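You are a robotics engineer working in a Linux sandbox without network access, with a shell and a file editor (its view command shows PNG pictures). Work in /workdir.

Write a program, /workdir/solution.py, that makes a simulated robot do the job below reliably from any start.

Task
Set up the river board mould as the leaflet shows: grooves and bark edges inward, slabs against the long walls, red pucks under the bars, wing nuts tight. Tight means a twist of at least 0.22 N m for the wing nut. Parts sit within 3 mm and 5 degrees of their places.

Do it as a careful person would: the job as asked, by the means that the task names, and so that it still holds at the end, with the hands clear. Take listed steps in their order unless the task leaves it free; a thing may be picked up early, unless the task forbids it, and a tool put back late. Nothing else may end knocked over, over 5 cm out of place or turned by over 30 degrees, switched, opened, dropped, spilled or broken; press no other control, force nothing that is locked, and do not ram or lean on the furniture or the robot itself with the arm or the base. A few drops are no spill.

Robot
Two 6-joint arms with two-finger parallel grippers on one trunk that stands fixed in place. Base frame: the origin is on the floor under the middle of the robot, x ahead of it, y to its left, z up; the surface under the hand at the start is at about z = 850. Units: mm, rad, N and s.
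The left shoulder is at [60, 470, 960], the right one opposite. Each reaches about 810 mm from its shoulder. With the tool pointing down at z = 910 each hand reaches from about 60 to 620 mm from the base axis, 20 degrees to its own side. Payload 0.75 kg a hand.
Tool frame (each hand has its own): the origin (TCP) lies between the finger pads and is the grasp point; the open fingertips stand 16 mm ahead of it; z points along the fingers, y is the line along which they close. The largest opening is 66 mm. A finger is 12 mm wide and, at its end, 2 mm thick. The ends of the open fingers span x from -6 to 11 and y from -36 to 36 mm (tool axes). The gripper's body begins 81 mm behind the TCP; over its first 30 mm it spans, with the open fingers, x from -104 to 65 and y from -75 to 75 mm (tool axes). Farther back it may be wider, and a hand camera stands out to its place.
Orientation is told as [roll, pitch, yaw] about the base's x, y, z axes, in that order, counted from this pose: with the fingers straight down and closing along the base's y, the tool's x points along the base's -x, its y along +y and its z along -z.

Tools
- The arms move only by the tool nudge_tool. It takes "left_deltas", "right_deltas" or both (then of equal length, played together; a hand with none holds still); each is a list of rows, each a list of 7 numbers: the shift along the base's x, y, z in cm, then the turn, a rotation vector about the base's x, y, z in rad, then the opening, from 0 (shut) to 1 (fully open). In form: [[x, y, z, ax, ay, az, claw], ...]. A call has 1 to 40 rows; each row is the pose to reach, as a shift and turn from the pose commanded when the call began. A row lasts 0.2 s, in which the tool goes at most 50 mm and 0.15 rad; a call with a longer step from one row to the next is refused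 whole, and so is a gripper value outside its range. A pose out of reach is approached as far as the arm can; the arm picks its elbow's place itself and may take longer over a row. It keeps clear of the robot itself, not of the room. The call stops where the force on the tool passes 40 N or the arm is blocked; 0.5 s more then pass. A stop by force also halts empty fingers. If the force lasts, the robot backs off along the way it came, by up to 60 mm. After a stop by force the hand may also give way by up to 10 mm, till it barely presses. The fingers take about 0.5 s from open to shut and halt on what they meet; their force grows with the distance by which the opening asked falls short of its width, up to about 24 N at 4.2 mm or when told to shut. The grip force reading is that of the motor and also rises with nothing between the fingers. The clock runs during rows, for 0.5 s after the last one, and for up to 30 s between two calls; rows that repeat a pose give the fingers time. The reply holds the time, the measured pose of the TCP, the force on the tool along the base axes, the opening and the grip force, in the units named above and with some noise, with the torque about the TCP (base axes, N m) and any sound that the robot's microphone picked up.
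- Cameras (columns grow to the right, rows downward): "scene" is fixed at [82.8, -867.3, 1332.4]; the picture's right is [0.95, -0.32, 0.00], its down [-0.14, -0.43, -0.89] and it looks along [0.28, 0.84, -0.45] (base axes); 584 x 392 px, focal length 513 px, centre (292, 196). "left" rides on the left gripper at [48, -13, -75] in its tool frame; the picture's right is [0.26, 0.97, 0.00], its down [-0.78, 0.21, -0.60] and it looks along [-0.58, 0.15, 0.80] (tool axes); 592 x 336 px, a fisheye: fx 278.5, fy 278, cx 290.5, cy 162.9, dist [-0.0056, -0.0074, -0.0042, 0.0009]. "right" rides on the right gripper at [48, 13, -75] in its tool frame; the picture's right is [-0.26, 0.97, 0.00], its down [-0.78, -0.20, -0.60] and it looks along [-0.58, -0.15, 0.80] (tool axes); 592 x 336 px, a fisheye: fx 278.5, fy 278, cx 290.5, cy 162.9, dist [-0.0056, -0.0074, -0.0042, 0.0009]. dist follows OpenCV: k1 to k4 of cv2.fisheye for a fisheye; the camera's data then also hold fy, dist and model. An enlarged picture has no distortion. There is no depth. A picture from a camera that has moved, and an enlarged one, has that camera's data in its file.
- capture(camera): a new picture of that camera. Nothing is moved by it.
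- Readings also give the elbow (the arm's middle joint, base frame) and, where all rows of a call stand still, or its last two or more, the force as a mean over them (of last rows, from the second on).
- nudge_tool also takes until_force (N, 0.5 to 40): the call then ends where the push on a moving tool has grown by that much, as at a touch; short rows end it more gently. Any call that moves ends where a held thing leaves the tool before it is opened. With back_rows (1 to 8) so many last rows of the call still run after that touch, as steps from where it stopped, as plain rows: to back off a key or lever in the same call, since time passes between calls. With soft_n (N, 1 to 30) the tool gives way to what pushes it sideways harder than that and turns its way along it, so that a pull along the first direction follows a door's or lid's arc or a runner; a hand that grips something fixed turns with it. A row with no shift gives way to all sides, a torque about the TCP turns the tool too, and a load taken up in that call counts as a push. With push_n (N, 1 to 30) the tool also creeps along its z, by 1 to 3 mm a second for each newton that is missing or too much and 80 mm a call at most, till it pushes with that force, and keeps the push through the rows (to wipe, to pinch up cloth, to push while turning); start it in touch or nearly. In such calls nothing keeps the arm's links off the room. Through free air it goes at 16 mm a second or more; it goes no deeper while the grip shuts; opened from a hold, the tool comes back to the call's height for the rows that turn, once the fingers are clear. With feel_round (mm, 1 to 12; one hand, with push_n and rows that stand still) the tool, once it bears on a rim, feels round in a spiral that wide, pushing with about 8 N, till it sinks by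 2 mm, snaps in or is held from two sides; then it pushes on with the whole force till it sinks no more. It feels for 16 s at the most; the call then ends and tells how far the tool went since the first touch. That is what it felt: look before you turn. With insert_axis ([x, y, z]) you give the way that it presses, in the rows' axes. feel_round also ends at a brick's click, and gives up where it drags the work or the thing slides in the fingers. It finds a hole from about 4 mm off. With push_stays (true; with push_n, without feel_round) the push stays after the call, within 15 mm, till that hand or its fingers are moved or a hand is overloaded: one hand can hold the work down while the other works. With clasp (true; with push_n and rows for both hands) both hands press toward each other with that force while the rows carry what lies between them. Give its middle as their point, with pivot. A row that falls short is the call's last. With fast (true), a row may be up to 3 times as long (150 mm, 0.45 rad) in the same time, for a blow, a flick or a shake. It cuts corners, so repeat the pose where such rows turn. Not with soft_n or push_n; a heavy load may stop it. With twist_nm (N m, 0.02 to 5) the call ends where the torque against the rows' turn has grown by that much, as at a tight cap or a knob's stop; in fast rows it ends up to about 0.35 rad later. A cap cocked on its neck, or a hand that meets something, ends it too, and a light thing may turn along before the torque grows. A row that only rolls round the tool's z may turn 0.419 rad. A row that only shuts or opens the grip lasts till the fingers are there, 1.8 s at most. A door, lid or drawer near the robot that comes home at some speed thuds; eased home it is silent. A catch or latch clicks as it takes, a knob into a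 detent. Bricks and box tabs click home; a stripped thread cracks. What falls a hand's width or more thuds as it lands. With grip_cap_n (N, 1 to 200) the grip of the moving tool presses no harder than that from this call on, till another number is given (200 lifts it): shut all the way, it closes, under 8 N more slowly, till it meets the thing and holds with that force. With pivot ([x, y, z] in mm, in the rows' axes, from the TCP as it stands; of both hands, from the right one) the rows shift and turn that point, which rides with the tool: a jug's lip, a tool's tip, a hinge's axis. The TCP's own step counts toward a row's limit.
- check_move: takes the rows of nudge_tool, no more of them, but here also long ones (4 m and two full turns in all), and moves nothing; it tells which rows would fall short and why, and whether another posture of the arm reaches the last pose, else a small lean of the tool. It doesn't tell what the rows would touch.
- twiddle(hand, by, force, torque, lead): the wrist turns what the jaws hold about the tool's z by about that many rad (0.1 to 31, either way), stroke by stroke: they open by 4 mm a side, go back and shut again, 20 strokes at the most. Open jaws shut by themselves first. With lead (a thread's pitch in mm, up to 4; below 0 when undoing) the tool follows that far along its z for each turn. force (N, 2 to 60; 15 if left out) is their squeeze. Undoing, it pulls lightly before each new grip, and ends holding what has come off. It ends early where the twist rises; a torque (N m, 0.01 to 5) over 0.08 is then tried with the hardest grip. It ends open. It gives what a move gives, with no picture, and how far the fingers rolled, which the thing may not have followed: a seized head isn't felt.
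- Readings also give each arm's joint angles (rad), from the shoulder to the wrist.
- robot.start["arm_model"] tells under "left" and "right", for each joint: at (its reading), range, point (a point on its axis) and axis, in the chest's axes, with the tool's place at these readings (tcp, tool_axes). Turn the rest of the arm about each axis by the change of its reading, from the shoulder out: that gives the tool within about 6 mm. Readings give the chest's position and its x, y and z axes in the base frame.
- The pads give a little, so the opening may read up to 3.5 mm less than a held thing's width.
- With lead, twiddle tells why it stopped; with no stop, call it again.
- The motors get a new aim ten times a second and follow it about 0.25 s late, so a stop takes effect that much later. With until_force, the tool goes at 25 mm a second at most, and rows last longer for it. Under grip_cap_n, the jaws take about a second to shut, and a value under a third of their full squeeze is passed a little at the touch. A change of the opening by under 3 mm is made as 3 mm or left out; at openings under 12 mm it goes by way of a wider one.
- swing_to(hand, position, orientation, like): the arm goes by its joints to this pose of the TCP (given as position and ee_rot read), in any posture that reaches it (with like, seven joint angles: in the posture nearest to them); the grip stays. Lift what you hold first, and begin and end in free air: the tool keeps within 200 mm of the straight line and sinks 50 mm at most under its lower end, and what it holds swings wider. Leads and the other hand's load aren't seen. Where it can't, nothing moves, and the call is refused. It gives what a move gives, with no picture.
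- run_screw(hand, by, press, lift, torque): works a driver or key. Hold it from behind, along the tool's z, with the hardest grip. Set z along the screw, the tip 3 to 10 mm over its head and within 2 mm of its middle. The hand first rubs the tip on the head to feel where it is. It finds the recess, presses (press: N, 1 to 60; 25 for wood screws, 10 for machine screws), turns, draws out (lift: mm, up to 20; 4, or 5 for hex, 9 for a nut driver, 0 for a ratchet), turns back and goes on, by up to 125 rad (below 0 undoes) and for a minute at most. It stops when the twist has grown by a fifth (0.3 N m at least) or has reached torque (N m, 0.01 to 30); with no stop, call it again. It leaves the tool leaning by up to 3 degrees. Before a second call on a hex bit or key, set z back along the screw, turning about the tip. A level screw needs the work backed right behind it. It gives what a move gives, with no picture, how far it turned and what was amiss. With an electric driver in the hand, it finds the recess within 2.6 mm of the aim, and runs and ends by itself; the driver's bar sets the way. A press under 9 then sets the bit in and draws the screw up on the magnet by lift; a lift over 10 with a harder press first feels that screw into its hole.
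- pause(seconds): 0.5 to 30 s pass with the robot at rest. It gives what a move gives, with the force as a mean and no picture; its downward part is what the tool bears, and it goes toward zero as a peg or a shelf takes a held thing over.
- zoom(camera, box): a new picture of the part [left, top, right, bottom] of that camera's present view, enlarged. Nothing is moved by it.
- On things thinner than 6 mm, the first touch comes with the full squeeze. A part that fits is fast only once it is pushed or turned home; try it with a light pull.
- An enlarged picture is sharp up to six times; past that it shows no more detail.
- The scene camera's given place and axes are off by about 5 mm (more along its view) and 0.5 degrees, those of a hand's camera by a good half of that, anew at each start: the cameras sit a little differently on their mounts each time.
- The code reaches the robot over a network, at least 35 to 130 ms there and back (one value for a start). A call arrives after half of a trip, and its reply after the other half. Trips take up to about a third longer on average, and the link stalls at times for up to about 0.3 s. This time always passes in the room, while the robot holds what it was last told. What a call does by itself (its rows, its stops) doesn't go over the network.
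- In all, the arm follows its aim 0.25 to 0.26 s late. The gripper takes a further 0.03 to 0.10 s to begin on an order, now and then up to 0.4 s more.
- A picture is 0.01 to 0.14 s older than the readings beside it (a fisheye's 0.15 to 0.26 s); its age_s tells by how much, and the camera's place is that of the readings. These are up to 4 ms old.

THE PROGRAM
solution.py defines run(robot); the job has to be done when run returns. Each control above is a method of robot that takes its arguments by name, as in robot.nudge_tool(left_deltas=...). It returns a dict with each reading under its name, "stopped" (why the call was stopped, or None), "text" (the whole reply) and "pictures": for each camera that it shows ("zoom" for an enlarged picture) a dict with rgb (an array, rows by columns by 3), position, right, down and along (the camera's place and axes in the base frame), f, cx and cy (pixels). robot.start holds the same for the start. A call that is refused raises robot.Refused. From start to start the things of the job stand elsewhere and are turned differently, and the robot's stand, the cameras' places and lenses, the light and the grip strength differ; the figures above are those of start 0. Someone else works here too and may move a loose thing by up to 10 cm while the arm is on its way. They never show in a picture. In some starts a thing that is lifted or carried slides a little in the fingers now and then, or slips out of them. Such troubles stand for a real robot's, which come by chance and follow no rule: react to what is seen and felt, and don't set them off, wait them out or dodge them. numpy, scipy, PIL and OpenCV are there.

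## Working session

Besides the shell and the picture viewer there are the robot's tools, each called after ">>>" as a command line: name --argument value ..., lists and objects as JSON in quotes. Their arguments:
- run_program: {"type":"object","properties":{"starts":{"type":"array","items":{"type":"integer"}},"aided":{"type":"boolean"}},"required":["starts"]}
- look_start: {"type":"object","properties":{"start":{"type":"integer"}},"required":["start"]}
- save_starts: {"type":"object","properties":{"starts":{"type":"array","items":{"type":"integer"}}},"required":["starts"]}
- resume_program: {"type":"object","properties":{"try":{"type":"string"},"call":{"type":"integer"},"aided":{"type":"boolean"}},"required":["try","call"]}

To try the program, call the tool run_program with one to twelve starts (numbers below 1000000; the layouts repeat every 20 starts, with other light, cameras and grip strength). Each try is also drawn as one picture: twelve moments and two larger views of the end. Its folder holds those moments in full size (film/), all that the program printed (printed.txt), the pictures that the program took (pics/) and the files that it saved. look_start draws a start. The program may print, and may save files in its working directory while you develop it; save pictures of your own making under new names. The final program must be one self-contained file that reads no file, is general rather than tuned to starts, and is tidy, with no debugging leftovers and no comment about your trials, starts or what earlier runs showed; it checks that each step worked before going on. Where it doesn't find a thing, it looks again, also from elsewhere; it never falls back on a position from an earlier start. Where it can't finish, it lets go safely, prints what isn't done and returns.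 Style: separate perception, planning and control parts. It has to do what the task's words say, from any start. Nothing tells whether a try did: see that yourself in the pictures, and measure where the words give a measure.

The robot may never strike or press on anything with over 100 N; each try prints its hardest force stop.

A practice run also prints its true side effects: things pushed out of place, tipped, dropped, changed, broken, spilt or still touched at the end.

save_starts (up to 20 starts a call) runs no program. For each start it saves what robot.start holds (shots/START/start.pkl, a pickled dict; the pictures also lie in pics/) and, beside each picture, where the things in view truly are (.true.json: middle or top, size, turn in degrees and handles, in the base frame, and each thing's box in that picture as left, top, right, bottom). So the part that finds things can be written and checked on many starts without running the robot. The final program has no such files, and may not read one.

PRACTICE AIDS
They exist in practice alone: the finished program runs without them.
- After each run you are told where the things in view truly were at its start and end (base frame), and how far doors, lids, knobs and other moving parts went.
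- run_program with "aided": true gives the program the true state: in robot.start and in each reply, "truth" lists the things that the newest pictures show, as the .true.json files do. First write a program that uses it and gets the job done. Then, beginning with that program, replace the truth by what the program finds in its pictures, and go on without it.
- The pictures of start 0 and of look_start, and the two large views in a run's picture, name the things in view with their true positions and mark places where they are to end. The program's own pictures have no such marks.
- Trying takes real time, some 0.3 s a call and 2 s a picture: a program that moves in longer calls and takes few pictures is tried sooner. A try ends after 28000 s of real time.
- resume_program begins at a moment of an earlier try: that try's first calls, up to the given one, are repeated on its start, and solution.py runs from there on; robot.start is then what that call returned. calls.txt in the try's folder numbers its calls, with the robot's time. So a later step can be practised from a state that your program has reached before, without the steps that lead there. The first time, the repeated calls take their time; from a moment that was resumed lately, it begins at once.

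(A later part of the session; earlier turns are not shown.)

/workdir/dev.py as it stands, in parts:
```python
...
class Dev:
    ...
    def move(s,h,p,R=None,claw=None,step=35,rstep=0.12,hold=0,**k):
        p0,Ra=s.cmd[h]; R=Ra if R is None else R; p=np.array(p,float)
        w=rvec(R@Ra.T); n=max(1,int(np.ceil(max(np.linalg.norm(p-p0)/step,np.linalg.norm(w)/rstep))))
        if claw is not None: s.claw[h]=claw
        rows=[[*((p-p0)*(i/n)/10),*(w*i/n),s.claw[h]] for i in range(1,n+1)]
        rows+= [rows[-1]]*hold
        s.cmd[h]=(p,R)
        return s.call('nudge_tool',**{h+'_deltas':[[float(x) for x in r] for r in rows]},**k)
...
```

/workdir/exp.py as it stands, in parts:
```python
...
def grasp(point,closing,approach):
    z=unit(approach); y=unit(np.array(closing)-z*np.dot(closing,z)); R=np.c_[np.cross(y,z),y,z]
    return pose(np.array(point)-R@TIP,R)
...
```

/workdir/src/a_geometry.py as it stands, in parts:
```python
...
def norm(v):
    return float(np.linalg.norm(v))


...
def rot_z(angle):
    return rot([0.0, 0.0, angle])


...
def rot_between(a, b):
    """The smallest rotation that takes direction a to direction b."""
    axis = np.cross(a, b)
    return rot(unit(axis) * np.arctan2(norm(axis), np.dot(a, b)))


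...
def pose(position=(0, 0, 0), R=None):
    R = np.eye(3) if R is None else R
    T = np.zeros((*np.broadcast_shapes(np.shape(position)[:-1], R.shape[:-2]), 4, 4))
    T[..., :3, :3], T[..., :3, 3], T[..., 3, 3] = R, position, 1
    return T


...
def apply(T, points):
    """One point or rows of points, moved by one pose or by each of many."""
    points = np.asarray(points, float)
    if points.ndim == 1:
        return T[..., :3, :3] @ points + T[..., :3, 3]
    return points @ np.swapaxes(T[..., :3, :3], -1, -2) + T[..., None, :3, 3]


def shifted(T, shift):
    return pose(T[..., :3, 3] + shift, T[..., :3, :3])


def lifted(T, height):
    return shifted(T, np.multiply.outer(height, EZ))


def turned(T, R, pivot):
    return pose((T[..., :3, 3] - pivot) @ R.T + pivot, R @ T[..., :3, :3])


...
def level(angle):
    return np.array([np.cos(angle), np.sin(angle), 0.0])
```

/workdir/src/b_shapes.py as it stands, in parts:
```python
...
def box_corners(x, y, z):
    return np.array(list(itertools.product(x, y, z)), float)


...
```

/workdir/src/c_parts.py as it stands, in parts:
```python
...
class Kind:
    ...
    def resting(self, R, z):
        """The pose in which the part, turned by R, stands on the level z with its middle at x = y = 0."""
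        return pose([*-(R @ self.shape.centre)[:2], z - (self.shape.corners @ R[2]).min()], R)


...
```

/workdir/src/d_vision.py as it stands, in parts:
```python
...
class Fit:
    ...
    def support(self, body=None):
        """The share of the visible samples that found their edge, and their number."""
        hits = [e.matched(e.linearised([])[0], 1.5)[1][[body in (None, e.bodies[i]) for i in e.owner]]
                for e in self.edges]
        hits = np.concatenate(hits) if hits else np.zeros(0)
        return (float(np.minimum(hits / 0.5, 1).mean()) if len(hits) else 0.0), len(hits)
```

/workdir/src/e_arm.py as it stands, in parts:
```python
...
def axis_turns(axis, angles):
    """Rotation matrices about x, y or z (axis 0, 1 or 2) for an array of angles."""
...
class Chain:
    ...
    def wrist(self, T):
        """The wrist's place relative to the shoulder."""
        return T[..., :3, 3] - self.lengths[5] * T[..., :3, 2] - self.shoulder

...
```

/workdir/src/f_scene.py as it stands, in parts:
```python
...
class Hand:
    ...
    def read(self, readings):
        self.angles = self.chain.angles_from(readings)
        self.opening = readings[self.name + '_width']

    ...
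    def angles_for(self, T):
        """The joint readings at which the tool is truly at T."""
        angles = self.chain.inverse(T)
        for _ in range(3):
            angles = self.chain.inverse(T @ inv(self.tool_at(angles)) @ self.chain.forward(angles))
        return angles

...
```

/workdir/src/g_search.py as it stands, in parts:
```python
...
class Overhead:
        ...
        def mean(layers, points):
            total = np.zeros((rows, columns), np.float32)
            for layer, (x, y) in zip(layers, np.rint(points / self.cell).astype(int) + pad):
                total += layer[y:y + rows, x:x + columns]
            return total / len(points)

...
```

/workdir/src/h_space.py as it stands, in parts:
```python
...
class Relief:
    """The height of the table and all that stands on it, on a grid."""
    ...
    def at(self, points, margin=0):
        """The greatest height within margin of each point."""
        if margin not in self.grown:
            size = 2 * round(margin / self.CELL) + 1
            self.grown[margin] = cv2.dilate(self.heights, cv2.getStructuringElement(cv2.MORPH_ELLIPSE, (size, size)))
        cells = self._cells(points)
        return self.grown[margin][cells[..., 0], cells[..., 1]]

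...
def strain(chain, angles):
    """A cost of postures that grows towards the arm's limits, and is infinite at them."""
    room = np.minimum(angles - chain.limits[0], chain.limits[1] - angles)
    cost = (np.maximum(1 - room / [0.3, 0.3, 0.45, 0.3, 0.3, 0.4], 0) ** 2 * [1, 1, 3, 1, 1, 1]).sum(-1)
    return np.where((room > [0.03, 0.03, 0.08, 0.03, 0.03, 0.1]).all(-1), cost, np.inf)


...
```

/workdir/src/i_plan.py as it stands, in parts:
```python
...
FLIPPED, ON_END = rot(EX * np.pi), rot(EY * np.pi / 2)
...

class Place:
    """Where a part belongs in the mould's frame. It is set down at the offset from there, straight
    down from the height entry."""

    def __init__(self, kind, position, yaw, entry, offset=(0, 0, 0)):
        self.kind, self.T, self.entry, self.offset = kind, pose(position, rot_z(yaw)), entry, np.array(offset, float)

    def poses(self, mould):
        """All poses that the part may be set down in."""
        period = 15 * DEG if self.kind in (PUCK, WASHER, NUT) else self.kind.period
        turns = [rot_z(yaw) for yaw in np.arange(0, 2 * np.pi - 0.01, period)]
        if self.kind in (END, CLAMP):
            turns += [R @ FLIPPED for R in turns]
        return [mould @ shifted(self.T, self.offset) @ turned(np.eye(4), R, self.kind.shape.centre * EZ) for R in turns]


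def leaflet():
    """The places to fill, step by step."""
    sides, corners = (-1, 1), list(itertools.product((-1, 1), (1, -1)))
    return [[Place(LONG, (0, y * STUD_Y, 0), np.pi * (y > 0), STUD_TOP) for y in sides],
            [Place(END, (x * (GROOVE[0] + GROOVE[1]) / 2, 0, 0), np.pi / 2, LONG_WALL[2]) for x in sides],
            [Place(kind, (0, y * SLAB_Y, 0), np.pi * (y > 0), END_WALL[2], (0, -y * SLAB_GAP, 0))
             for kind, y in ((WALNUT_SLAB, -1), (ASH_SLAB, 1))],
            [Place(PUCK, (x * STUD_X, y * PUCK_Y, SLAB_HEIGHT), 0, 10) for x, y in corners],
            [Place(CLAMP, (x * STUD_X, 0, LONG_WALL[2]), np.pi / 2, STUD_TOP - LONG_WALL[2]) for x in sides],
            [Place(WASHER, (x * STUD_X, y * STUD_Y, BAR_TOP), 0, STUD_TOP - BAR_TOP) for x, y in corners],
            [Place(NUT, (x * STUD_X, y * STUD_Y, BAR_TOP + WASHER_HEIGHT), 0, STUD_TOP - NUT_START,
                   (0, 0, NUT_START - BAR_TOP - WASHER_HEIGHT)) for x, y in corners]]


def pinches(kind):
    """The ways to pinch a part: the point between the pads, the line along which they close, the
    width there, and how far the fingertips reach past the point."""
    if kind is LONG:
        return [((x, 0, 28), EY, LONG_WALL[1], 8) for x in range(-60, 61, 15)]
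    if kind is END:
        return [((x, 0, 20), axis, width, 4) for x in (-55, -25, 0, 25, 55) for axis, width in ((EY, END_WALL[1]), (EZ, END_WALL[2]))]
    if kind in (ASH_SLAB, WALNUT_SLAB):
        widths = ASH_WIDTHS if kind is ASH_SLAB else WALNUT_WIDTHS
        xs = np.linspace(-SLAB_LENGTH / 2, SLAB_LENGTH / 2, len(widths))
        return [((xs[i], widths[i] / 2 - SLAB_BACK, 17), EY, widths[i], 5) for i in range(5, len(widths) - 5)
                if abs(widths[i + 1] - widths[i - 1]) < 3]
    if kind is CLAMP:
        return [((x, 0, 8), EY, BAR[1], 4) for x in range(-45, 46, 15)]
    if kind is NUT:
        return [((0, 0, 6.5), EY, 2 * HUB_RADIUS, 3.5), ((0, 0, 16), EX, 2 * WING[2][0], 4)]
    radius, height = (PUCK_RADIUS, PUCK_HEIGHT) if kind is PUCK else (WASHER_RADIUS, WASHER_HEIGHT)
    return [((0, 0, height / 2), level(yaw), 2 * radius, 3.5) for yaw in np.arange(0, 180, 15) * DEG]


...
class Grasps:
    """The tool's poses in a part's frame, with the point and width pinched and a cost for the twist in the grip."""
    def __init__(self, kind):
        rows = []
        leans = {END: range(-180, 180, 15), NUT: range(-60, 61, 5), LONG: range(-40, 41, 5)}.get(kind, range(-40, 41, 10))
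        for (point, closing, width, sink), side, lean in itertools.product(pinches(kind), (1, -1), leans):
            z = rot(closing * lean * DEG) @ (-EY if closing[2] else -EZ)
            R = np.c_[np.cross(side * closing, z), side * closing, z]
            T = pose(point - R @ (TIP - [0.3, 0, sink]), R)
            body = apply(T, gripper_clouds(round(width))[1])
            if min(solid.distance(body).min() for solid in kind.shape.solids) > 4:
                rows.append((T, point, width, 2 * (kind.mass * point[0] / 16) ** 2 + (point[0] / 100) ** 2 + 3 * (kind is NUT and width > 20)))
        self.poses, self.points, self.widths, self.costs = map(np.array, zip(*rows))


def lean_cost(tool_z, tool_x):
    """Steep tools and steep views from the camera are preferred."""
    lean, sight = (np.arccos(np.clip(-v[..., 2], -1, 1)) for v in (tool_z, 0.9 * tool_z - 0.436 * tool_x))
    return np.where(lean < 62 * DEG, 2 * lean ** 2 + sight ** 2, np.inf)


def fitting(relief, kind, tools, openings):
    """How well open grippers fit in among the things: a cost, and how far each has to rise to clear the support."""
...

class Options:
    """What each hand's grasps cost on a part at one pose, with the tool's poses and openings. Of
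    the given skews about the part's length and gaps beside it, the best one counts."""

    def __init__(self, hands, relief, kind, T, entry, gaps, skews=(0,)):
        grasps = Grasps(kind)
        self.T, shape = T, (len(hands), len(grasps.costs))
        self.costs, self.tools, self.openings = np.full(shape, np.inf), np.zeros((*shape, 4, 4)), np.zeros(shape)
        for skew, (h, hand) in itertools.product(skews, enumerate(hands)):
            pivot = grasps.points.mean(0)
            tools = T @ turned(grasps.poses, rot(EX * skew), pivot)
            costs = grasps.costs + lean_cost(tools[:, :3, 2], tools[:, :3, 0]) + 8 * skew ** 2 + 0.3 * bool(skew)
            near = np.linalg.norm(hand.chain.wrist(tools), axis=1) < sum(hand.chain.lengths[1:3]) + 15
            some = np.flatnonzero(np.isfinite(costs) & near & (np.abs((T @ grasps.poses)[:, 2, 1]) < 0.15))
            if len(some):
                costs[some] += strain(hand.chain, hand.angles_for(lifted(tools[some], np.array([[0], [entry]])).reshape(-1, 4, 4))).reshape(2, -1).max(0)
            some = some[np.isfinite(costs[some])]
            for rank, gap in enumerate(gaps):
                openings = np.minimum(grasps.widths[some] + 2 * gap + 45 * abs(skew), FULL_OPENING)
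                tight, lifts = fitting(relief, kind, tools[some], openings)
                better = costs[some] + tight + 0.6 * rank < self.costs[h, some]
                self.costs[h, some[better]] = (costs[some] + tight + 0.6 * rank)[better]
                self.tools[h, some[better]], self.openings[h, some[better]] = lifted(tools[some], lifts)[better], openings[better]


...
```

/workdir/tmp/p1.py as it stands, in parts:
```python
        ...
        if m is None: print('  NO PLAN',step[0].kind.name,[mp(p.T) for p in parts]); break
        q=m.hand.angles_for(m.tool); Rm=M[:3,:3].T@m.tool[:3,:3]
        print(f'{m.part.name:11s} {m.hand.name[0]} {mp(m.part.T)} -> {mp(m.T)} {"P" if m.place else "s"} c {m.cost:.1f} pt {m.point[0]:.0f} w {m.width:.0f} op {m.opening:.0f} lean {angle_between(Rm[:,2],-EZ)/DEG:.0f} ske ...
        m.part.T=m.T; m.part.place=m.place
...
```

```bash
cd /workdir; python3 - <<'EOF'
s=open('src/i_plan.py').read()
a=s.index('class Place:'); b=s.index('def leaflet')
s=s[:a]+'''def alike(kind, T, period=None):
    """The poses in which a part looks the same as at T."""
    turns = [rot_z(yaw) for yaw in np.arange(0, 2 * np.pi - 0.01, period or kind.period or 15 * DEG)]
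    if kind in (END, CLAMP):
        turns += [R @ FLIPPED for R in turns]
    return T[..., None, :, :] @ np.array([turned(np.eye(4), R, kind.shape.centre * EZ) for R in turns])


class Place:
    """Where a part belongs in the mould's frame. It is set down at the offset from there, straight
    down from the height entry."""

    def __init__(self, kind, position, yaw, entry, offset=(0, 0, 0)):
        self.kind, self.T, self.entry, self.offset = kind, pose(position, rot_z(yaw)), entry, np.array(offset, float)

    def poses(self, mould):
        """All poses that the part may be set down in."""
        return alike(self.kind, mould @ shifted(self.T, self.offset), 15 * DEG if self.kind is NUT else None)


'''+s[b:]
s=s.replace("return [((0, 0, height / 2), level(yaw), 2 * radius, 3.5) for yaw in np.arange(0, 180, 15) * DEG]","return [((0, 0, height / 2), EY, 2 * radius, 3.5)]")
s=s.replace("for x in (-55, -25, 0, 25, 55) for axis","for x in (0, 25, 55) for axis")
s=s.replace("for x in range(-45, 46, 15)]","for x in range(0, 46, 15)]")
s=s.replace("""        leans = {END: range(-180, 180, 15), NUT: range(-60, 61, 5), LONG: range(-40, 41, 5)}.get(kind, range(-40, 41, 10))
""","""        leans = range(-180, 180, 15) if kind is END else range(-60, 61, 5) if kind is NUT else range(-40, 41, 5)
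""")
a=s.index('class Options:')
s=s[:a]+'''def tool_costs(hand, relief, kind, tools, entry, openings):
    """What it costs a hand to come straight down from the height entry to each of the poses, and the rises."""
    costs, lifts = lean_cost(tools[:, :3, 2], tools[:, :3, 0]), np.zeros(len(tools))
    costs[np.linalg.norm(hand.chain.wrist(tools), axis=1) > sum(hand.chain.lengths[1:3]) + 15] = np.inf
    some = np.isfinite(costs)
    if some.any():
        costs[some] += np.maximum(*(strain(hand.chain, hand.angles_for(lifted(tools[some], height))) for height in (0, entry)))
        some = np.isfinite(costs)
        tight, lifts[some] = fitting(relief, kind, tools[some], openings[some])
        costs[some] += tight
    return costs, lifts


class Options:
    """What each hand's grasps cost on a part, with the tool's poses and openings. Of the part's
    poses, the skews about its length and the gaps beside it, the best one counts."""

    def __init__(self, hands, relief, kind, poses, entry, gaps, skews=(0,)):
        grasps, tried = Grasps(kind), []
        count = len(grasps.costs)
        for skew, (rank, gap) in itertools.product(skews, enumerate(gaps)):
            tools = (poses[:, None] @ turned(grasps.poses, rot(EX * skew), grasps.points.mean(0))).reshape(-1, 4, 4)
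            openings = np.tile(np.minimum(grasps.widths + 2 * gap + 45 * abs(skew), FULL_OPENING), len(poses))
            extra = np.where(np.abs(poses[:, 2, :3] @ grasps.poses[:, :3, 1].T) < 0.15, grasps.costs, np.inf).ravel() \\
                + 10 * skew ** 2 + 0.3 * bool(skew) + 0.6 * rank
            tried.append((tools, openings, extra))
        tools, openings, extra = map(np.concatenate, zip(*tried))
        some, rows = np.isfinite(extra), []
        for hand in hands:
            costs, lifts = extra.copy(), np.zeros(len(extra))
            more, lifts[some] = tool_costs(hand, relief, kind, tools[some], entry, openings[some])
            costs[some] += more
            best = costs.reshape(-1, count).argmin(0) * count + np.arange(count)
            rows.append((costs[best], lifted(tools[best], lifts[best]), openings[best], poses[best // count % len(poses)]))
        self.costs, self.tools, self.openings, self.poses = map(np.concatenate, zip(*rows))


def least_costs(hands, kind, poses):
    """Lower bounds of the costs of all grasps, for each of many sets of poses."""
    grasps = Grasps(kind)
    xs, ys, zs = (np.einsum('paij,gj->pagi', poses[..., :3, :3], grasps.poses[:, :3, i]).astype(np.float32) for i in range(3))
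    costs, bounds = np.where(np.abs(ys[..., 2]) < 0.15, grasps.costs + lean_cost(zs, xs), np.inf), []
    for hand in hands:
        wrists = apply(poses, apply(grasps.poses, [0, 0, -hand.chain.lengths[5]])) - hand.chain.shoulder
        spare = sum(hand.chain.lengths[1:3]) - np.linalg.norm(wrists, axis=-1)
        bounds.append((costs + np.where(spare > 3, 2 * np.maximum(1 - spare / 35, 0) ** 2, np.inf)).min(1))
    return np.hstack(bounds)


def stopovers(mould, part, relief, support):
    """Poses in which a part can be put down for a while, on the board or on what is already in place."""
    kind = part.kind
    rests = [UPRIGHT] + [ON_END] * bool(kind is END and abs(part.T[2, 1]) > 0.7)
    spots = box_corners((-330, -230, -110, -45, 0, 45, 110, 230, 300), (-52, 0, 52), (0,))
    grid = box_corners(np.linspace(-1, 1, 41 if kind.shape.radius > 50 else 9), np.linspace(-1, 1, 9), (0,))
    frames = (mould @ pose(spots[:, None], axis_turns(2, np.arange(0, kind.period + 0.01 - 15 * DEG * bool(kind.period), 15 * DEG)))).reshape(-1, 4, 4)
    corners = (grid[:, None, :2] * box_corners((-1, 1), (-1, 1), (0,))[:, :2]).min(-1) > (0.45 if kind.shape.radius > 50 else 0.9)
    found = []
    for R in rests:
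        footprints = apply(frames, grid * (np.ptp(kind.shape.corners @ R.T, axis=0) / 2 + 3))
        borne = support.at(footprints) > relief.at(footprints, 6).max(1)[:, None] - 0.9
        steady = (borne[..., None] & corners).any(1).all(1)
        found += [lifted(frame @ kind.resting(R, 0), np.median(support.at(points)[bears]) - frame[2, 3])
                  for frame, points, bears in zip(frames[steady], footprints[steady], borne[steady])]
    return np.array(found).reshape(-1, 4, 4)


class Move:
    """One hand picks a part up and puts it down in a place, or else at a stopover."""

    def __init__(self, part, hands, start, choice, place, stopover, cost):
        grasps = Grasps(part.kind)
        h, g = divmod(choice, len(grasps.costs))
        self.part, self.hand, self.place, self.stopover, self.cost = part, hands[h], place, stopover, cost
        self.opening, self.width = start.openings[choice], grasps.widths[g]
        self.grasp = inv(part.T) @ start.tools[choice]
        labels = inv(part.T) @ start.poses[choice]
        self.point, self.closing = apply(labels, grasps.points[g]), labels[:3, :3] @ grasps.poses[g, :3, 1]


class Planner:
    """Finds the first move of the cheapest way, by at most two stopovers, from a part's pose to one of the places."""

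    STOPOVER = 5.0

    def __init__(self, scene, plate, part, places):
        self.mould, self.part, self.kind, self.hands, self.places = plate.T, part, part.kind, scene.hands, places
        self.relief = Relief(self.mould, [p for p in scene.parts if p is not part])
        skews = np.arange(-24, 25, 8) * DEG if self.kind is LONG and part.T[2, 2] > 0.9 else (0,)
        self.start = Options(self.hands, Relief(self.mould, scene.parts), self.kind, alike(self.kind, part.T), 25, (7, 4), skews)
        self.ends = np.array([self._end_costs(place) for place in places])
        self.fixed = [plate] + [p for p in scene.parts if p.place]

    def _end_costs(self, place):
        costs = Options(self.hands, self.relief, self.kind, place.poses(self.mould), place.entry + 8, (3,)).costs
        if self.kind is NUT:
            grasps = Grasps(NUT)
            costs += np.tile(np.where(grasps.widths < 20, 8 * np.arccos(-grasps.poses[:, 2, 2]) ** 2, np.inf), len(self.hands))
        return costs

    def _move(self, costs, place, stopover, rest=0.0):
        total = self.start.costs + costs
        return Move(self.part, self.hands, self.start, total.argmin(), place, stopover, total.min() + rest)

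    def direct(self):
        best = (self.ends + self.start.costs).min(1).argmin()
        return self._move(self.ends[best], self.places[best], None)

    def by_stopover(self, limit):
        """The best move to a stopover, if the whole way costs less than the limit."""
        poses = alike(self.kind, stopovers(self.mould, self.part, self.relief, Relief(self.mould, self.fixed)))
        costs = least_costs(self.hands, self.kind, poses)
        checked, last = np.zeros(len(poses), bool), self.ends.min(0)
        for _ in range(len(poses)):
            one = (costs + last).min(1) + self.STOPOVER
            onward = costs + one[:, None]
            two = (costs + onward.min(0)).min(1) + self.STOPOVER
            totals = (costs + self.start.costs).min(1) + np.minimum(one, two)
            first = totals.argmin()
            if totals[first] >= limit:
                return None
            needed = [first] + [(onward + costs[first]).min(1).argmin()] * bool(two[first] < one[first])
            if checked[needed].all():
                return self._move(costs[first], None, poses[first, 0], min(one[first], two[first]))
            for i in needed:
                if not checked[i]:
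                    exact = Options(self.hands, self.relief, self.kind, poses[i], 25, (7,)).costs
                    costs[i], checked[i] = np.maximum(exact - 0.5, costs[i]), True
        return None


def next_move(scene, plate, parts, places):
    """The cheapest move that brings one of the parts towards one of the places, or None."""
    planners = [Planner(scene, plate, part, [place for place in places if place.kind is part.kind]) for part in parts]
    best = min((planner.direct() for planner in planners), key=lambda move: move.cost)
    for planner in sorted(planners, key=lambda planner: planner.start.costs.min()):
        if best.cost > planner.start.costs.min() + planner.ends.min() + Planner.STOPOVER + 1:
            best = planner.by_stopover(best.cost - 1) or best
    return best if np.isfinite(best.cost) else None


def best_release(hand, relief, poses, entry):
    """Of the poses for the held part, the one that suits the hand best, and its cost."""
    tools = poses @ inv(hand.part.grip)
    costs = tool_costs(hand, relief, hand.part.kind, tools, entry, np.full(len(tools), hand.opening + 5))[0]
    return poses[costs.argmin()], costs.min()
'''
open('src/i_plan.py','w').write(s)
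s=open('tmp/p1.py').read()
s=s.replace("        q=m.hand.angles_for(m.tool);","""        m.tool=m.part.T@m.grasp; g=Grasps(m.part.kind); R=rot_between(m.closing,m.grasp[:3,1]); m.part.grip=inv(m.grasp)@turned(np.eye(4),R,m.point); m.hand.part=m.part; m.hand.opening=m.width
        m.T,c2=best_release(m.hand,Relief(M,[p for p in sc.parts if p is not m.part]),m.place.poses(M) if m.place else alike(m.part.kind,m.stopover),m.place.entry+5 if m.place else 10); m.hand.part=None
        q=m.hand.angles_for(m.tool);""").replace("c {m.cost:.1f}","c {m.cost:.1f}/{c2:.1f}")
open('tmp/p1.py','w').write(s)
EOF
python3 tmp/p1.py 50 100 f; for o in "50 0" "50 -50" "50 50" "0 0"; do for m in w wa wb; do echo $o $m; python3 tmp/p1.py $o $m | grep -v "^end"; done; done
```

```text
long wall   l (0,150,-17 yaw -0 up [ 0. -0.  1.]) -> (0,-88,0 yaw 0 up [0. 0. 1.]) P c 1.7/0.2 pt 0 w 25 op 52 lean 22 skew -16 cam 14 bend 0.74 t 1.1
long wall   l (0,210,-17 yaw -180 up [0. 0. 1.]) -> (0,88,-0 yaw -180 up [-0. -0.  1.]) P c 4.9/0.6 pt -15 w 25 op 58 lean 38 skew -24 cam 27 bend 0.55 t 0.3
end wall    l (-461,-45,-18 yaw 124 up [-0.  0.  1.]) -> (-150,0,-0 yaw -90 up [-0.  0.  1.]) P c 0.8/0.2 pt -0 w 20 op 34 lean 15 skew 2 cam 15 bend 1.41 t 0.8
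end wall    l (-571,77,-19 yaw 34 up [0. 1. 0.]) -> (26,-5,81 yaw 147 up [1. 0. 0.]) s c 13.1/2.5 pt 0 w 40 op 54 lean 30 skew 0 cam -30 bend 0.86 t 0.5
end wall    r (26,-5,81 yaw 147 up [1. 0. 0.]) -> (150,-0,0 yaw -90 up [-0.  0.  1.]) P c 4.4/1.5 pt 0 w 20 op 34 lean 60 skew -0 cam 60 bend 0.92 t 0.3
ash slab    l (-328,55,-17 yaw -90 up [ 0. -0.  1.]) -> (0,28,0 yaw -180 up [-0. -0.  1.]) P c 1.0/0.2 pt -14 w 44 op 58 lean 0 skew 0 cam 0 bend 1.27 t 0.8
walnut slab l (-235,55,-17 yaw -90 up [-0. -0.  1.]) -> (0,-29,-0 yaw 0 up [0. 0. 1.]) P c 2.1/0.1 pt -0 w 54 op 66 lean 5 skew -0 cam 5 bend 1.43 t 0.4
puck        r (342,10,-17 yaw 96 up [0. 0. 1.]) -> (80,54,25 yaw -120 up [-0.  0.  1.]) P c 1.7/1.1 pt 0 w 30 op 44 lean 30 skew 0 cam 30 bend 1.02 t 4.1
puck        r (346,91,-17 yaw 93 up [0. 0. 1.]) -> (80,-54,25 yaw -165 up [-0. -0.  1.]) P c 1.8/1.3 pt 0 w 30 op 44 lean 25 skew 0 cam 25 bend 0.79 t 3.0
  NO PLAN puck ['(373,208,-17 yaw 96 up [0. 0. 1.])', '(342,-60,-17 yaw 96 up [0. 0. 1.])']
bar         r (282,35,-17 yaw -90 up [-0.  0.  1.]) -> (80,0,40 yaw -90 up [-0.  0.  1.]) P c 4.1/2.2 pt 30 w 28 op 42 lean 35 skew 0 cam 35 bend 1.72 t 0.7
bar         r (222,35,-17 yaw -90 up [-0. -0.  1.]) -> (300,-52,-17 yaw -120 up [-0.  0.  1.]) s c 7.9/0.2 pt 15 w 28 op 42 lean 15 skew -0 cam 15 bend 1.24 t 0.9
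bar         l (300,-52,-17 yaw -120 up [-0.  0.  1.]) -> (-80,-0,40 yaw -90 up [-0.  0.  1.]) P c 3.2/0.8 pt 15 w 28 op 42 lean 35 skew 0 cam 35 bend 0.52 t 0.5
washer      r (396,-60,-9 yaw 93 up [0. 0. 1.]) -> (80,-88,56 yaw -75 up [-0.  0.  1.]) P c 0.6/0.4 pt 0 w 24 op 38 lean 15 skew 0 cam 15 bend 1.68 t 3.3
washer      r (395,80,-9 yaw 103 up [0. 0. 1.]) -> (80,88,56 yaw 15 up [0. 0. 1.]) P c 2.1/1.3 pt 0 w 24 op 38 lean 35 skew 0 cam 35 bend 0.94 t 2.1
washer      r (395,10,-9 yaw 94 up [0. 0. 1.]) -> (300,-52,-17 yaw 0 up [0. 0. 1.]) s c 7.4/0.3 pt 0 w 24 op 38 lean 10 skew 0 cam 10 bend 1.52 t 2.0
washer      l (300,-52,-17 yaw 0 up [0. 0. 1.]) -> (-80,-87,56 yaw 120 up [-0. -0.  1.]) P c 2.6/1.0 pt -0 w 24 op 38 lean 40 skew 0 cam 40 bend 0.72 t 1.5
washer      r (395,150,-9 yaw 96 up [0. 0. 1.]) -> (300,-52,-17 yaw 135 up [-0. -0.  1.]) s c 7.4/0.3 pt -0 w 24 op 38 lean 10 skew -0 cam 10 bend 1.26 t 1.5
washer      l (300,-52,-17 yaw 135 up [-0. -0.  1.]) -> (-80,88,56 yaw -120 up [-0.  0.  1.]) P c 2.6/1.0 pt -0 w 24 op 38 lean 40 skew 0 cam 40 bend 0.72 t 0.7
wing nut    r (458,-60,-17 yaw 180 up [0. 0. 1.]) -> (80,-88,65 yaw -45 up [0. 0. 1.]) P c 1.0/0.6 pt 0 w 16 op 30 lean 15 skew 0 cam 15 bend 1.93 t 5.1
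wing nut    r (458,10,-17 yaw 180 up [0. 0. 1.]) -> (80,88,65 yaw -45 up [0. 0. 1.]) P c 6.1/1.6 pt 0 w 16 op 24 lean 35 skew 0 cam 35 bend 1.56 t 1.6
wing nut    r (468,41,-9 yaw -29 up [-0.  1. -0.]) -> (230,-52,-17 yaw -150 up [-0.  0.  1.]) s c 19.2/2.7 pt -0 w 41 op 55 lean 40 skew 2 cam -40 bend 2.04 t 1.3
wing nut    l (230,-52,-17 yaw -150 up [-0.  0.  1.]) -> (-80,-87,65 yaw -15 up [0. 0. 1.]) P c 4.1/0.9 pt 0 w 16 op 30 lean 20 skew -0 cam -20 bend 0.64 t 0.7
23 moves 34.86151957511902
50 0 w
long wall   r (0,150,-17 yaw -0 up [ 0. -0.  1.]) -> (-0,-88,0 yaw 0 up [0. 0. 1.]) P c 10.3/0.8 pt 60 w 25 op 39 lean 35 skew -0 cam 35 bend 0.54 t 0.6
long wall   r (0,210,-17 yaw -180 up [0. 0. 1.]) -> (0,88,-0 yaw -180 up [-0. -0.  1.]) P c 8.3/1.0 pt -30 w 25 op 58 lean 46 skew 24 cam 36 bend 0.50 t 0.2
50 0 wa
long wall   r (0,150,-17 yaw 180 up [-0.  0.  1.]) -> (0,88,-0 yaw -180 up [-0. -0.  1.]) P c 10.3/0.8 pt -60 w 25 op 39 lean 35 skew -0 cam 35 bend 0.54 t 0.7
long wall   r (0,210,-17 yaw -180 up [0. 0. 1.]) -> (-0,0,-0 yaw -180 up [-0. -0.  1.]) s c 14.2/1.0 pt -30 w 25 op 58 lean 46 skew 24 cam 36 bend 0.50 t 0.6
long wall   l (-0,0,-0 yaw -180 up [-0. -0.  1.]) -> (-0,-88,0 yaw 0 up [0. 0. 1.]) P c 1.1/0.4 pt -0 w 25 op 45 lean 9 skew -8 cam 5 bend 0.78 t 0.7
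50 0 wb
long wall   r (0,150,-17 yaw -0 up [ 0. -0.  1.]) -> (-0,-88,0 yaw 0 up [0. 0. 1.]) P c 10.3/0.8 pt 60 w 25 op 39 lean 35 skew -0 cam 35 bend 0.54 t 1.0
  NO PLAN long wall ['(0,210,-17 yaw 0 up [-0. -0.  1.])']
50 -50 w
long wall   r (0,150,-17 yaw -0 up [ 0. -0.  1.]) -> (-0,-88,0 yaw 0 up [0. 0. 1.]) P c 3.6/0.2 pt 0 w 25 op 58 lean 28 skew 24 cam 14 bend 0.57 t 0.8
long wall   r (0,210,-17 yaw -180 up [0. 0. 1.]) -> (0,88,0 yaw -180 up [-0. -0.  1.]) P c 5.6/0.8 pt -30 w 25 op 52 lean 38 skew 16 cam 33 bend 0.51 t 0.2
50 -50 wa
long wall   r (0,150,-17 yaw 180 up [-0.  0.  1.]) -> (0,88,0 yaw -180 up [-0. -0.  1.]) P c 4.9/0.8 pt -30 w 25 op 39 lean 35 skew -0 cam 35 bend 0.62 t 0.7
long wall   r (0,210,-17 yaw -180 up [0. 0. 1.]) -> (45,0,-0 yaw -180 up [-0. -0.  1.]) s c 10.9/0.8 pt -30 w 25 op 52 lean 38 skew 16 cam 33 bend 0.51 t 0.5
long wall   r (45,0,-0 yaw -180 up [-0. -0.  1.]) -> (-0,-88,0 yaw 0 up [0. 0. 1.]) P c 0.8/0.5 pt 0 w 25 op 39 lean 0 skew 0 cam -0 bend 0.82 t 0.7
50 -50 wb
long wall   r (0,150,-17 yaw -0 up [ 0. -0.  1.]) -> (-0,-88,0 yaw 0 up [0. 0. 1.]) P c 3.6/0.2 pt 0 w 25 op 58 lean 28 skew 24 cam 14 bend 0.57 t 0.7
long wall   r (0,210,-17 yaw 0 up [-0. -0.  1.]) -> (45,0,-0 yaw 0 up [0. 0. 1.]) s c 17.6/0.8 pt 30 w 25 op 52 lean 38 skew 16 cam 33 bend 0.51 t 0.5
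long wall   r (45,0,-0 yaw 0 up [0. 0. 1.]) -> (45,0,-0 yaw -165 up [-0. -0.  1.]) s c 6.9/0.2 pt -0 w 25 op 39 lean 5 skew 0 cam 5 bend 0.93 t 0.9
long wall   r (45,0,-0 yaw -165 up [-0. -0.  1.]) -> (0,88,0 yaw -180 up [-0. -0.  1.]) P c 2.2/0.7 pt -15 w 25 op 45 lean 31 skew 8 cam 30 bend 1.40 t 0.8
50 50 w
long wall   l (0,150,-17 yaw -0 up [ 0. -0.  1.]) -> (0,-88,0 yaw 0 up [0. 0. 1.]) P c 3.0/0.2 pt 0 w 25 op 58 lean 28 skew -24 cam 14 bend 0.70 t 1.1
long wall   l (0,210,-17 yaw -180 up [0. 0. 1.]) -> (0,87,0 yaw -180 up [-0. -0.  1.]) P c 8.1/1.0 pt 30 w 25 op 58 lean 46 skew -24 cam 36 bend 0.53 t 0.3
50 50 wa
long wall   l (0,150,-17 yaw 180 up [-0.  0.  1.]) -> (0,-88,0 yaw 0 up [0. 0. 1.]) P c 3.0/0.2 pt -0 w 25 op 58 lean 28 skew -24 cam 14 bend 0.70 t 0.9
long wall   l (0,210,-17 yaw -180 up [0. 0. 1.]) -> (0,87,0 yaw -180 up [-0. -0.  1.]) P c 8.1/1.0 pt 30 w 25 op 58 lean 46 skew -24 cam 36 bend 0.53 t 0.3
50 50 wb
long wall   l (0,150,-17 yaw -0 up [ 0. -0.  1.]) -> (0,-88,0 yaw 0 up [0. 0. 1.]) P c 3.0/0.2 pt 0 w 25 op 58 lean 28 skew -24 cam 14 bend 0.70 t 0.7
long wall   l (0,210,-17 yaw 0 up [-0. -0.  1.]) -> (45,0,-0 yaw -15 up [0. 0. 1.]) s c 19.6/0.8 pt -15 w 25 op 58 lean 42 skew -24 cam 32 bend 0.43 t 0.5
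long wall   l (45,0,-0 yaw -15 up [0. 0. 1.]) -> (-0,0,-0 yaw 165 up [-0. -0.  1.]) s c 7.5/0.6 pt 0 w 25 op 39 lean 15 skew -0 cam 15 bend 0.78 t 0.9
long wall   l (-0,0,-0 yaw 165 up [-0. -0.  1.]) -> (0,87,0 yaw -180 up [-0. -0.  1.]) P c 2.3/1.4 pt 15 w 25 op 39 lean 25 skew -0 cam 25 bend 1.10 t 0.8
0 0 w
long wall   l (0,150,-17 yaw -0 up [ 0. -0.  1.]) -> (0,-87,0 yaw 0 up [0. 0. 1.]) P c 2.8/0.4 pt 15 w 25 op 52 lean 29 skew -16 cam 24 bend 0.63 t 0.9
long wall   r (0,210,-17 yaw -180 up [0. 0. 1.]) -> (0,88,-0 yaw -180 up [-0. -0.  1.]) P c 4.6/0.8 pt -30 w 25 op 52 lean 38 skew 16 cam 33 bend 0.68 t 0.4
0 0 wa
long wall   l (0,150,-17 yaw 180 up [-0.  0.  1.]) -> (0,-87,0 yaw 0 up [0. 0. 1.]) P c 3.2/0.2 pt -0 w 25 op 58 lean 26 skew -24 cam 9 bend 0.63 t 1.3
long wall   r (0,210,-17 yaw -180 up [0. 0. 1.]) -> (0,88,-0 yaw -180 up [-0. -0.  1.]) P c 4.6/0.8 pt -30 w 25 op 52 lean 38 skew 16 cam 33 bend 0.68 t 0.3
0 0 wb
long wall   l (0,150,-17 yaw -0 up [ 0. -0.  1.]) -> (0,-87,0 yaw 0 up [0. 0. 1.]) P c 2.8/0.4 pt 15 w 25 op 52 lean 29 skew -16 cam 24 bend 0.63 t 1.1
long wall   r (0,210,-17 yaw 0 up [-0. -0.  1.]) -> (-0,0,-0 yaw 0 up [0. 0. 1.]) s c 16.2/0.8 pt 30 w 25 op 52 lean 38 skew 16 cam 33 bend 0.68 t 0.8
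long wall   l (-0,0,-0 yaw 0 up [0. 0. 1.]) -> (0,88,-0 yaw -180 up [-0. -0.  1.]) P c 7.3/1.1 pt -15 w 25 op 52 lean 38 skew 24 cam 27 bend 0.53 t 0.9
```

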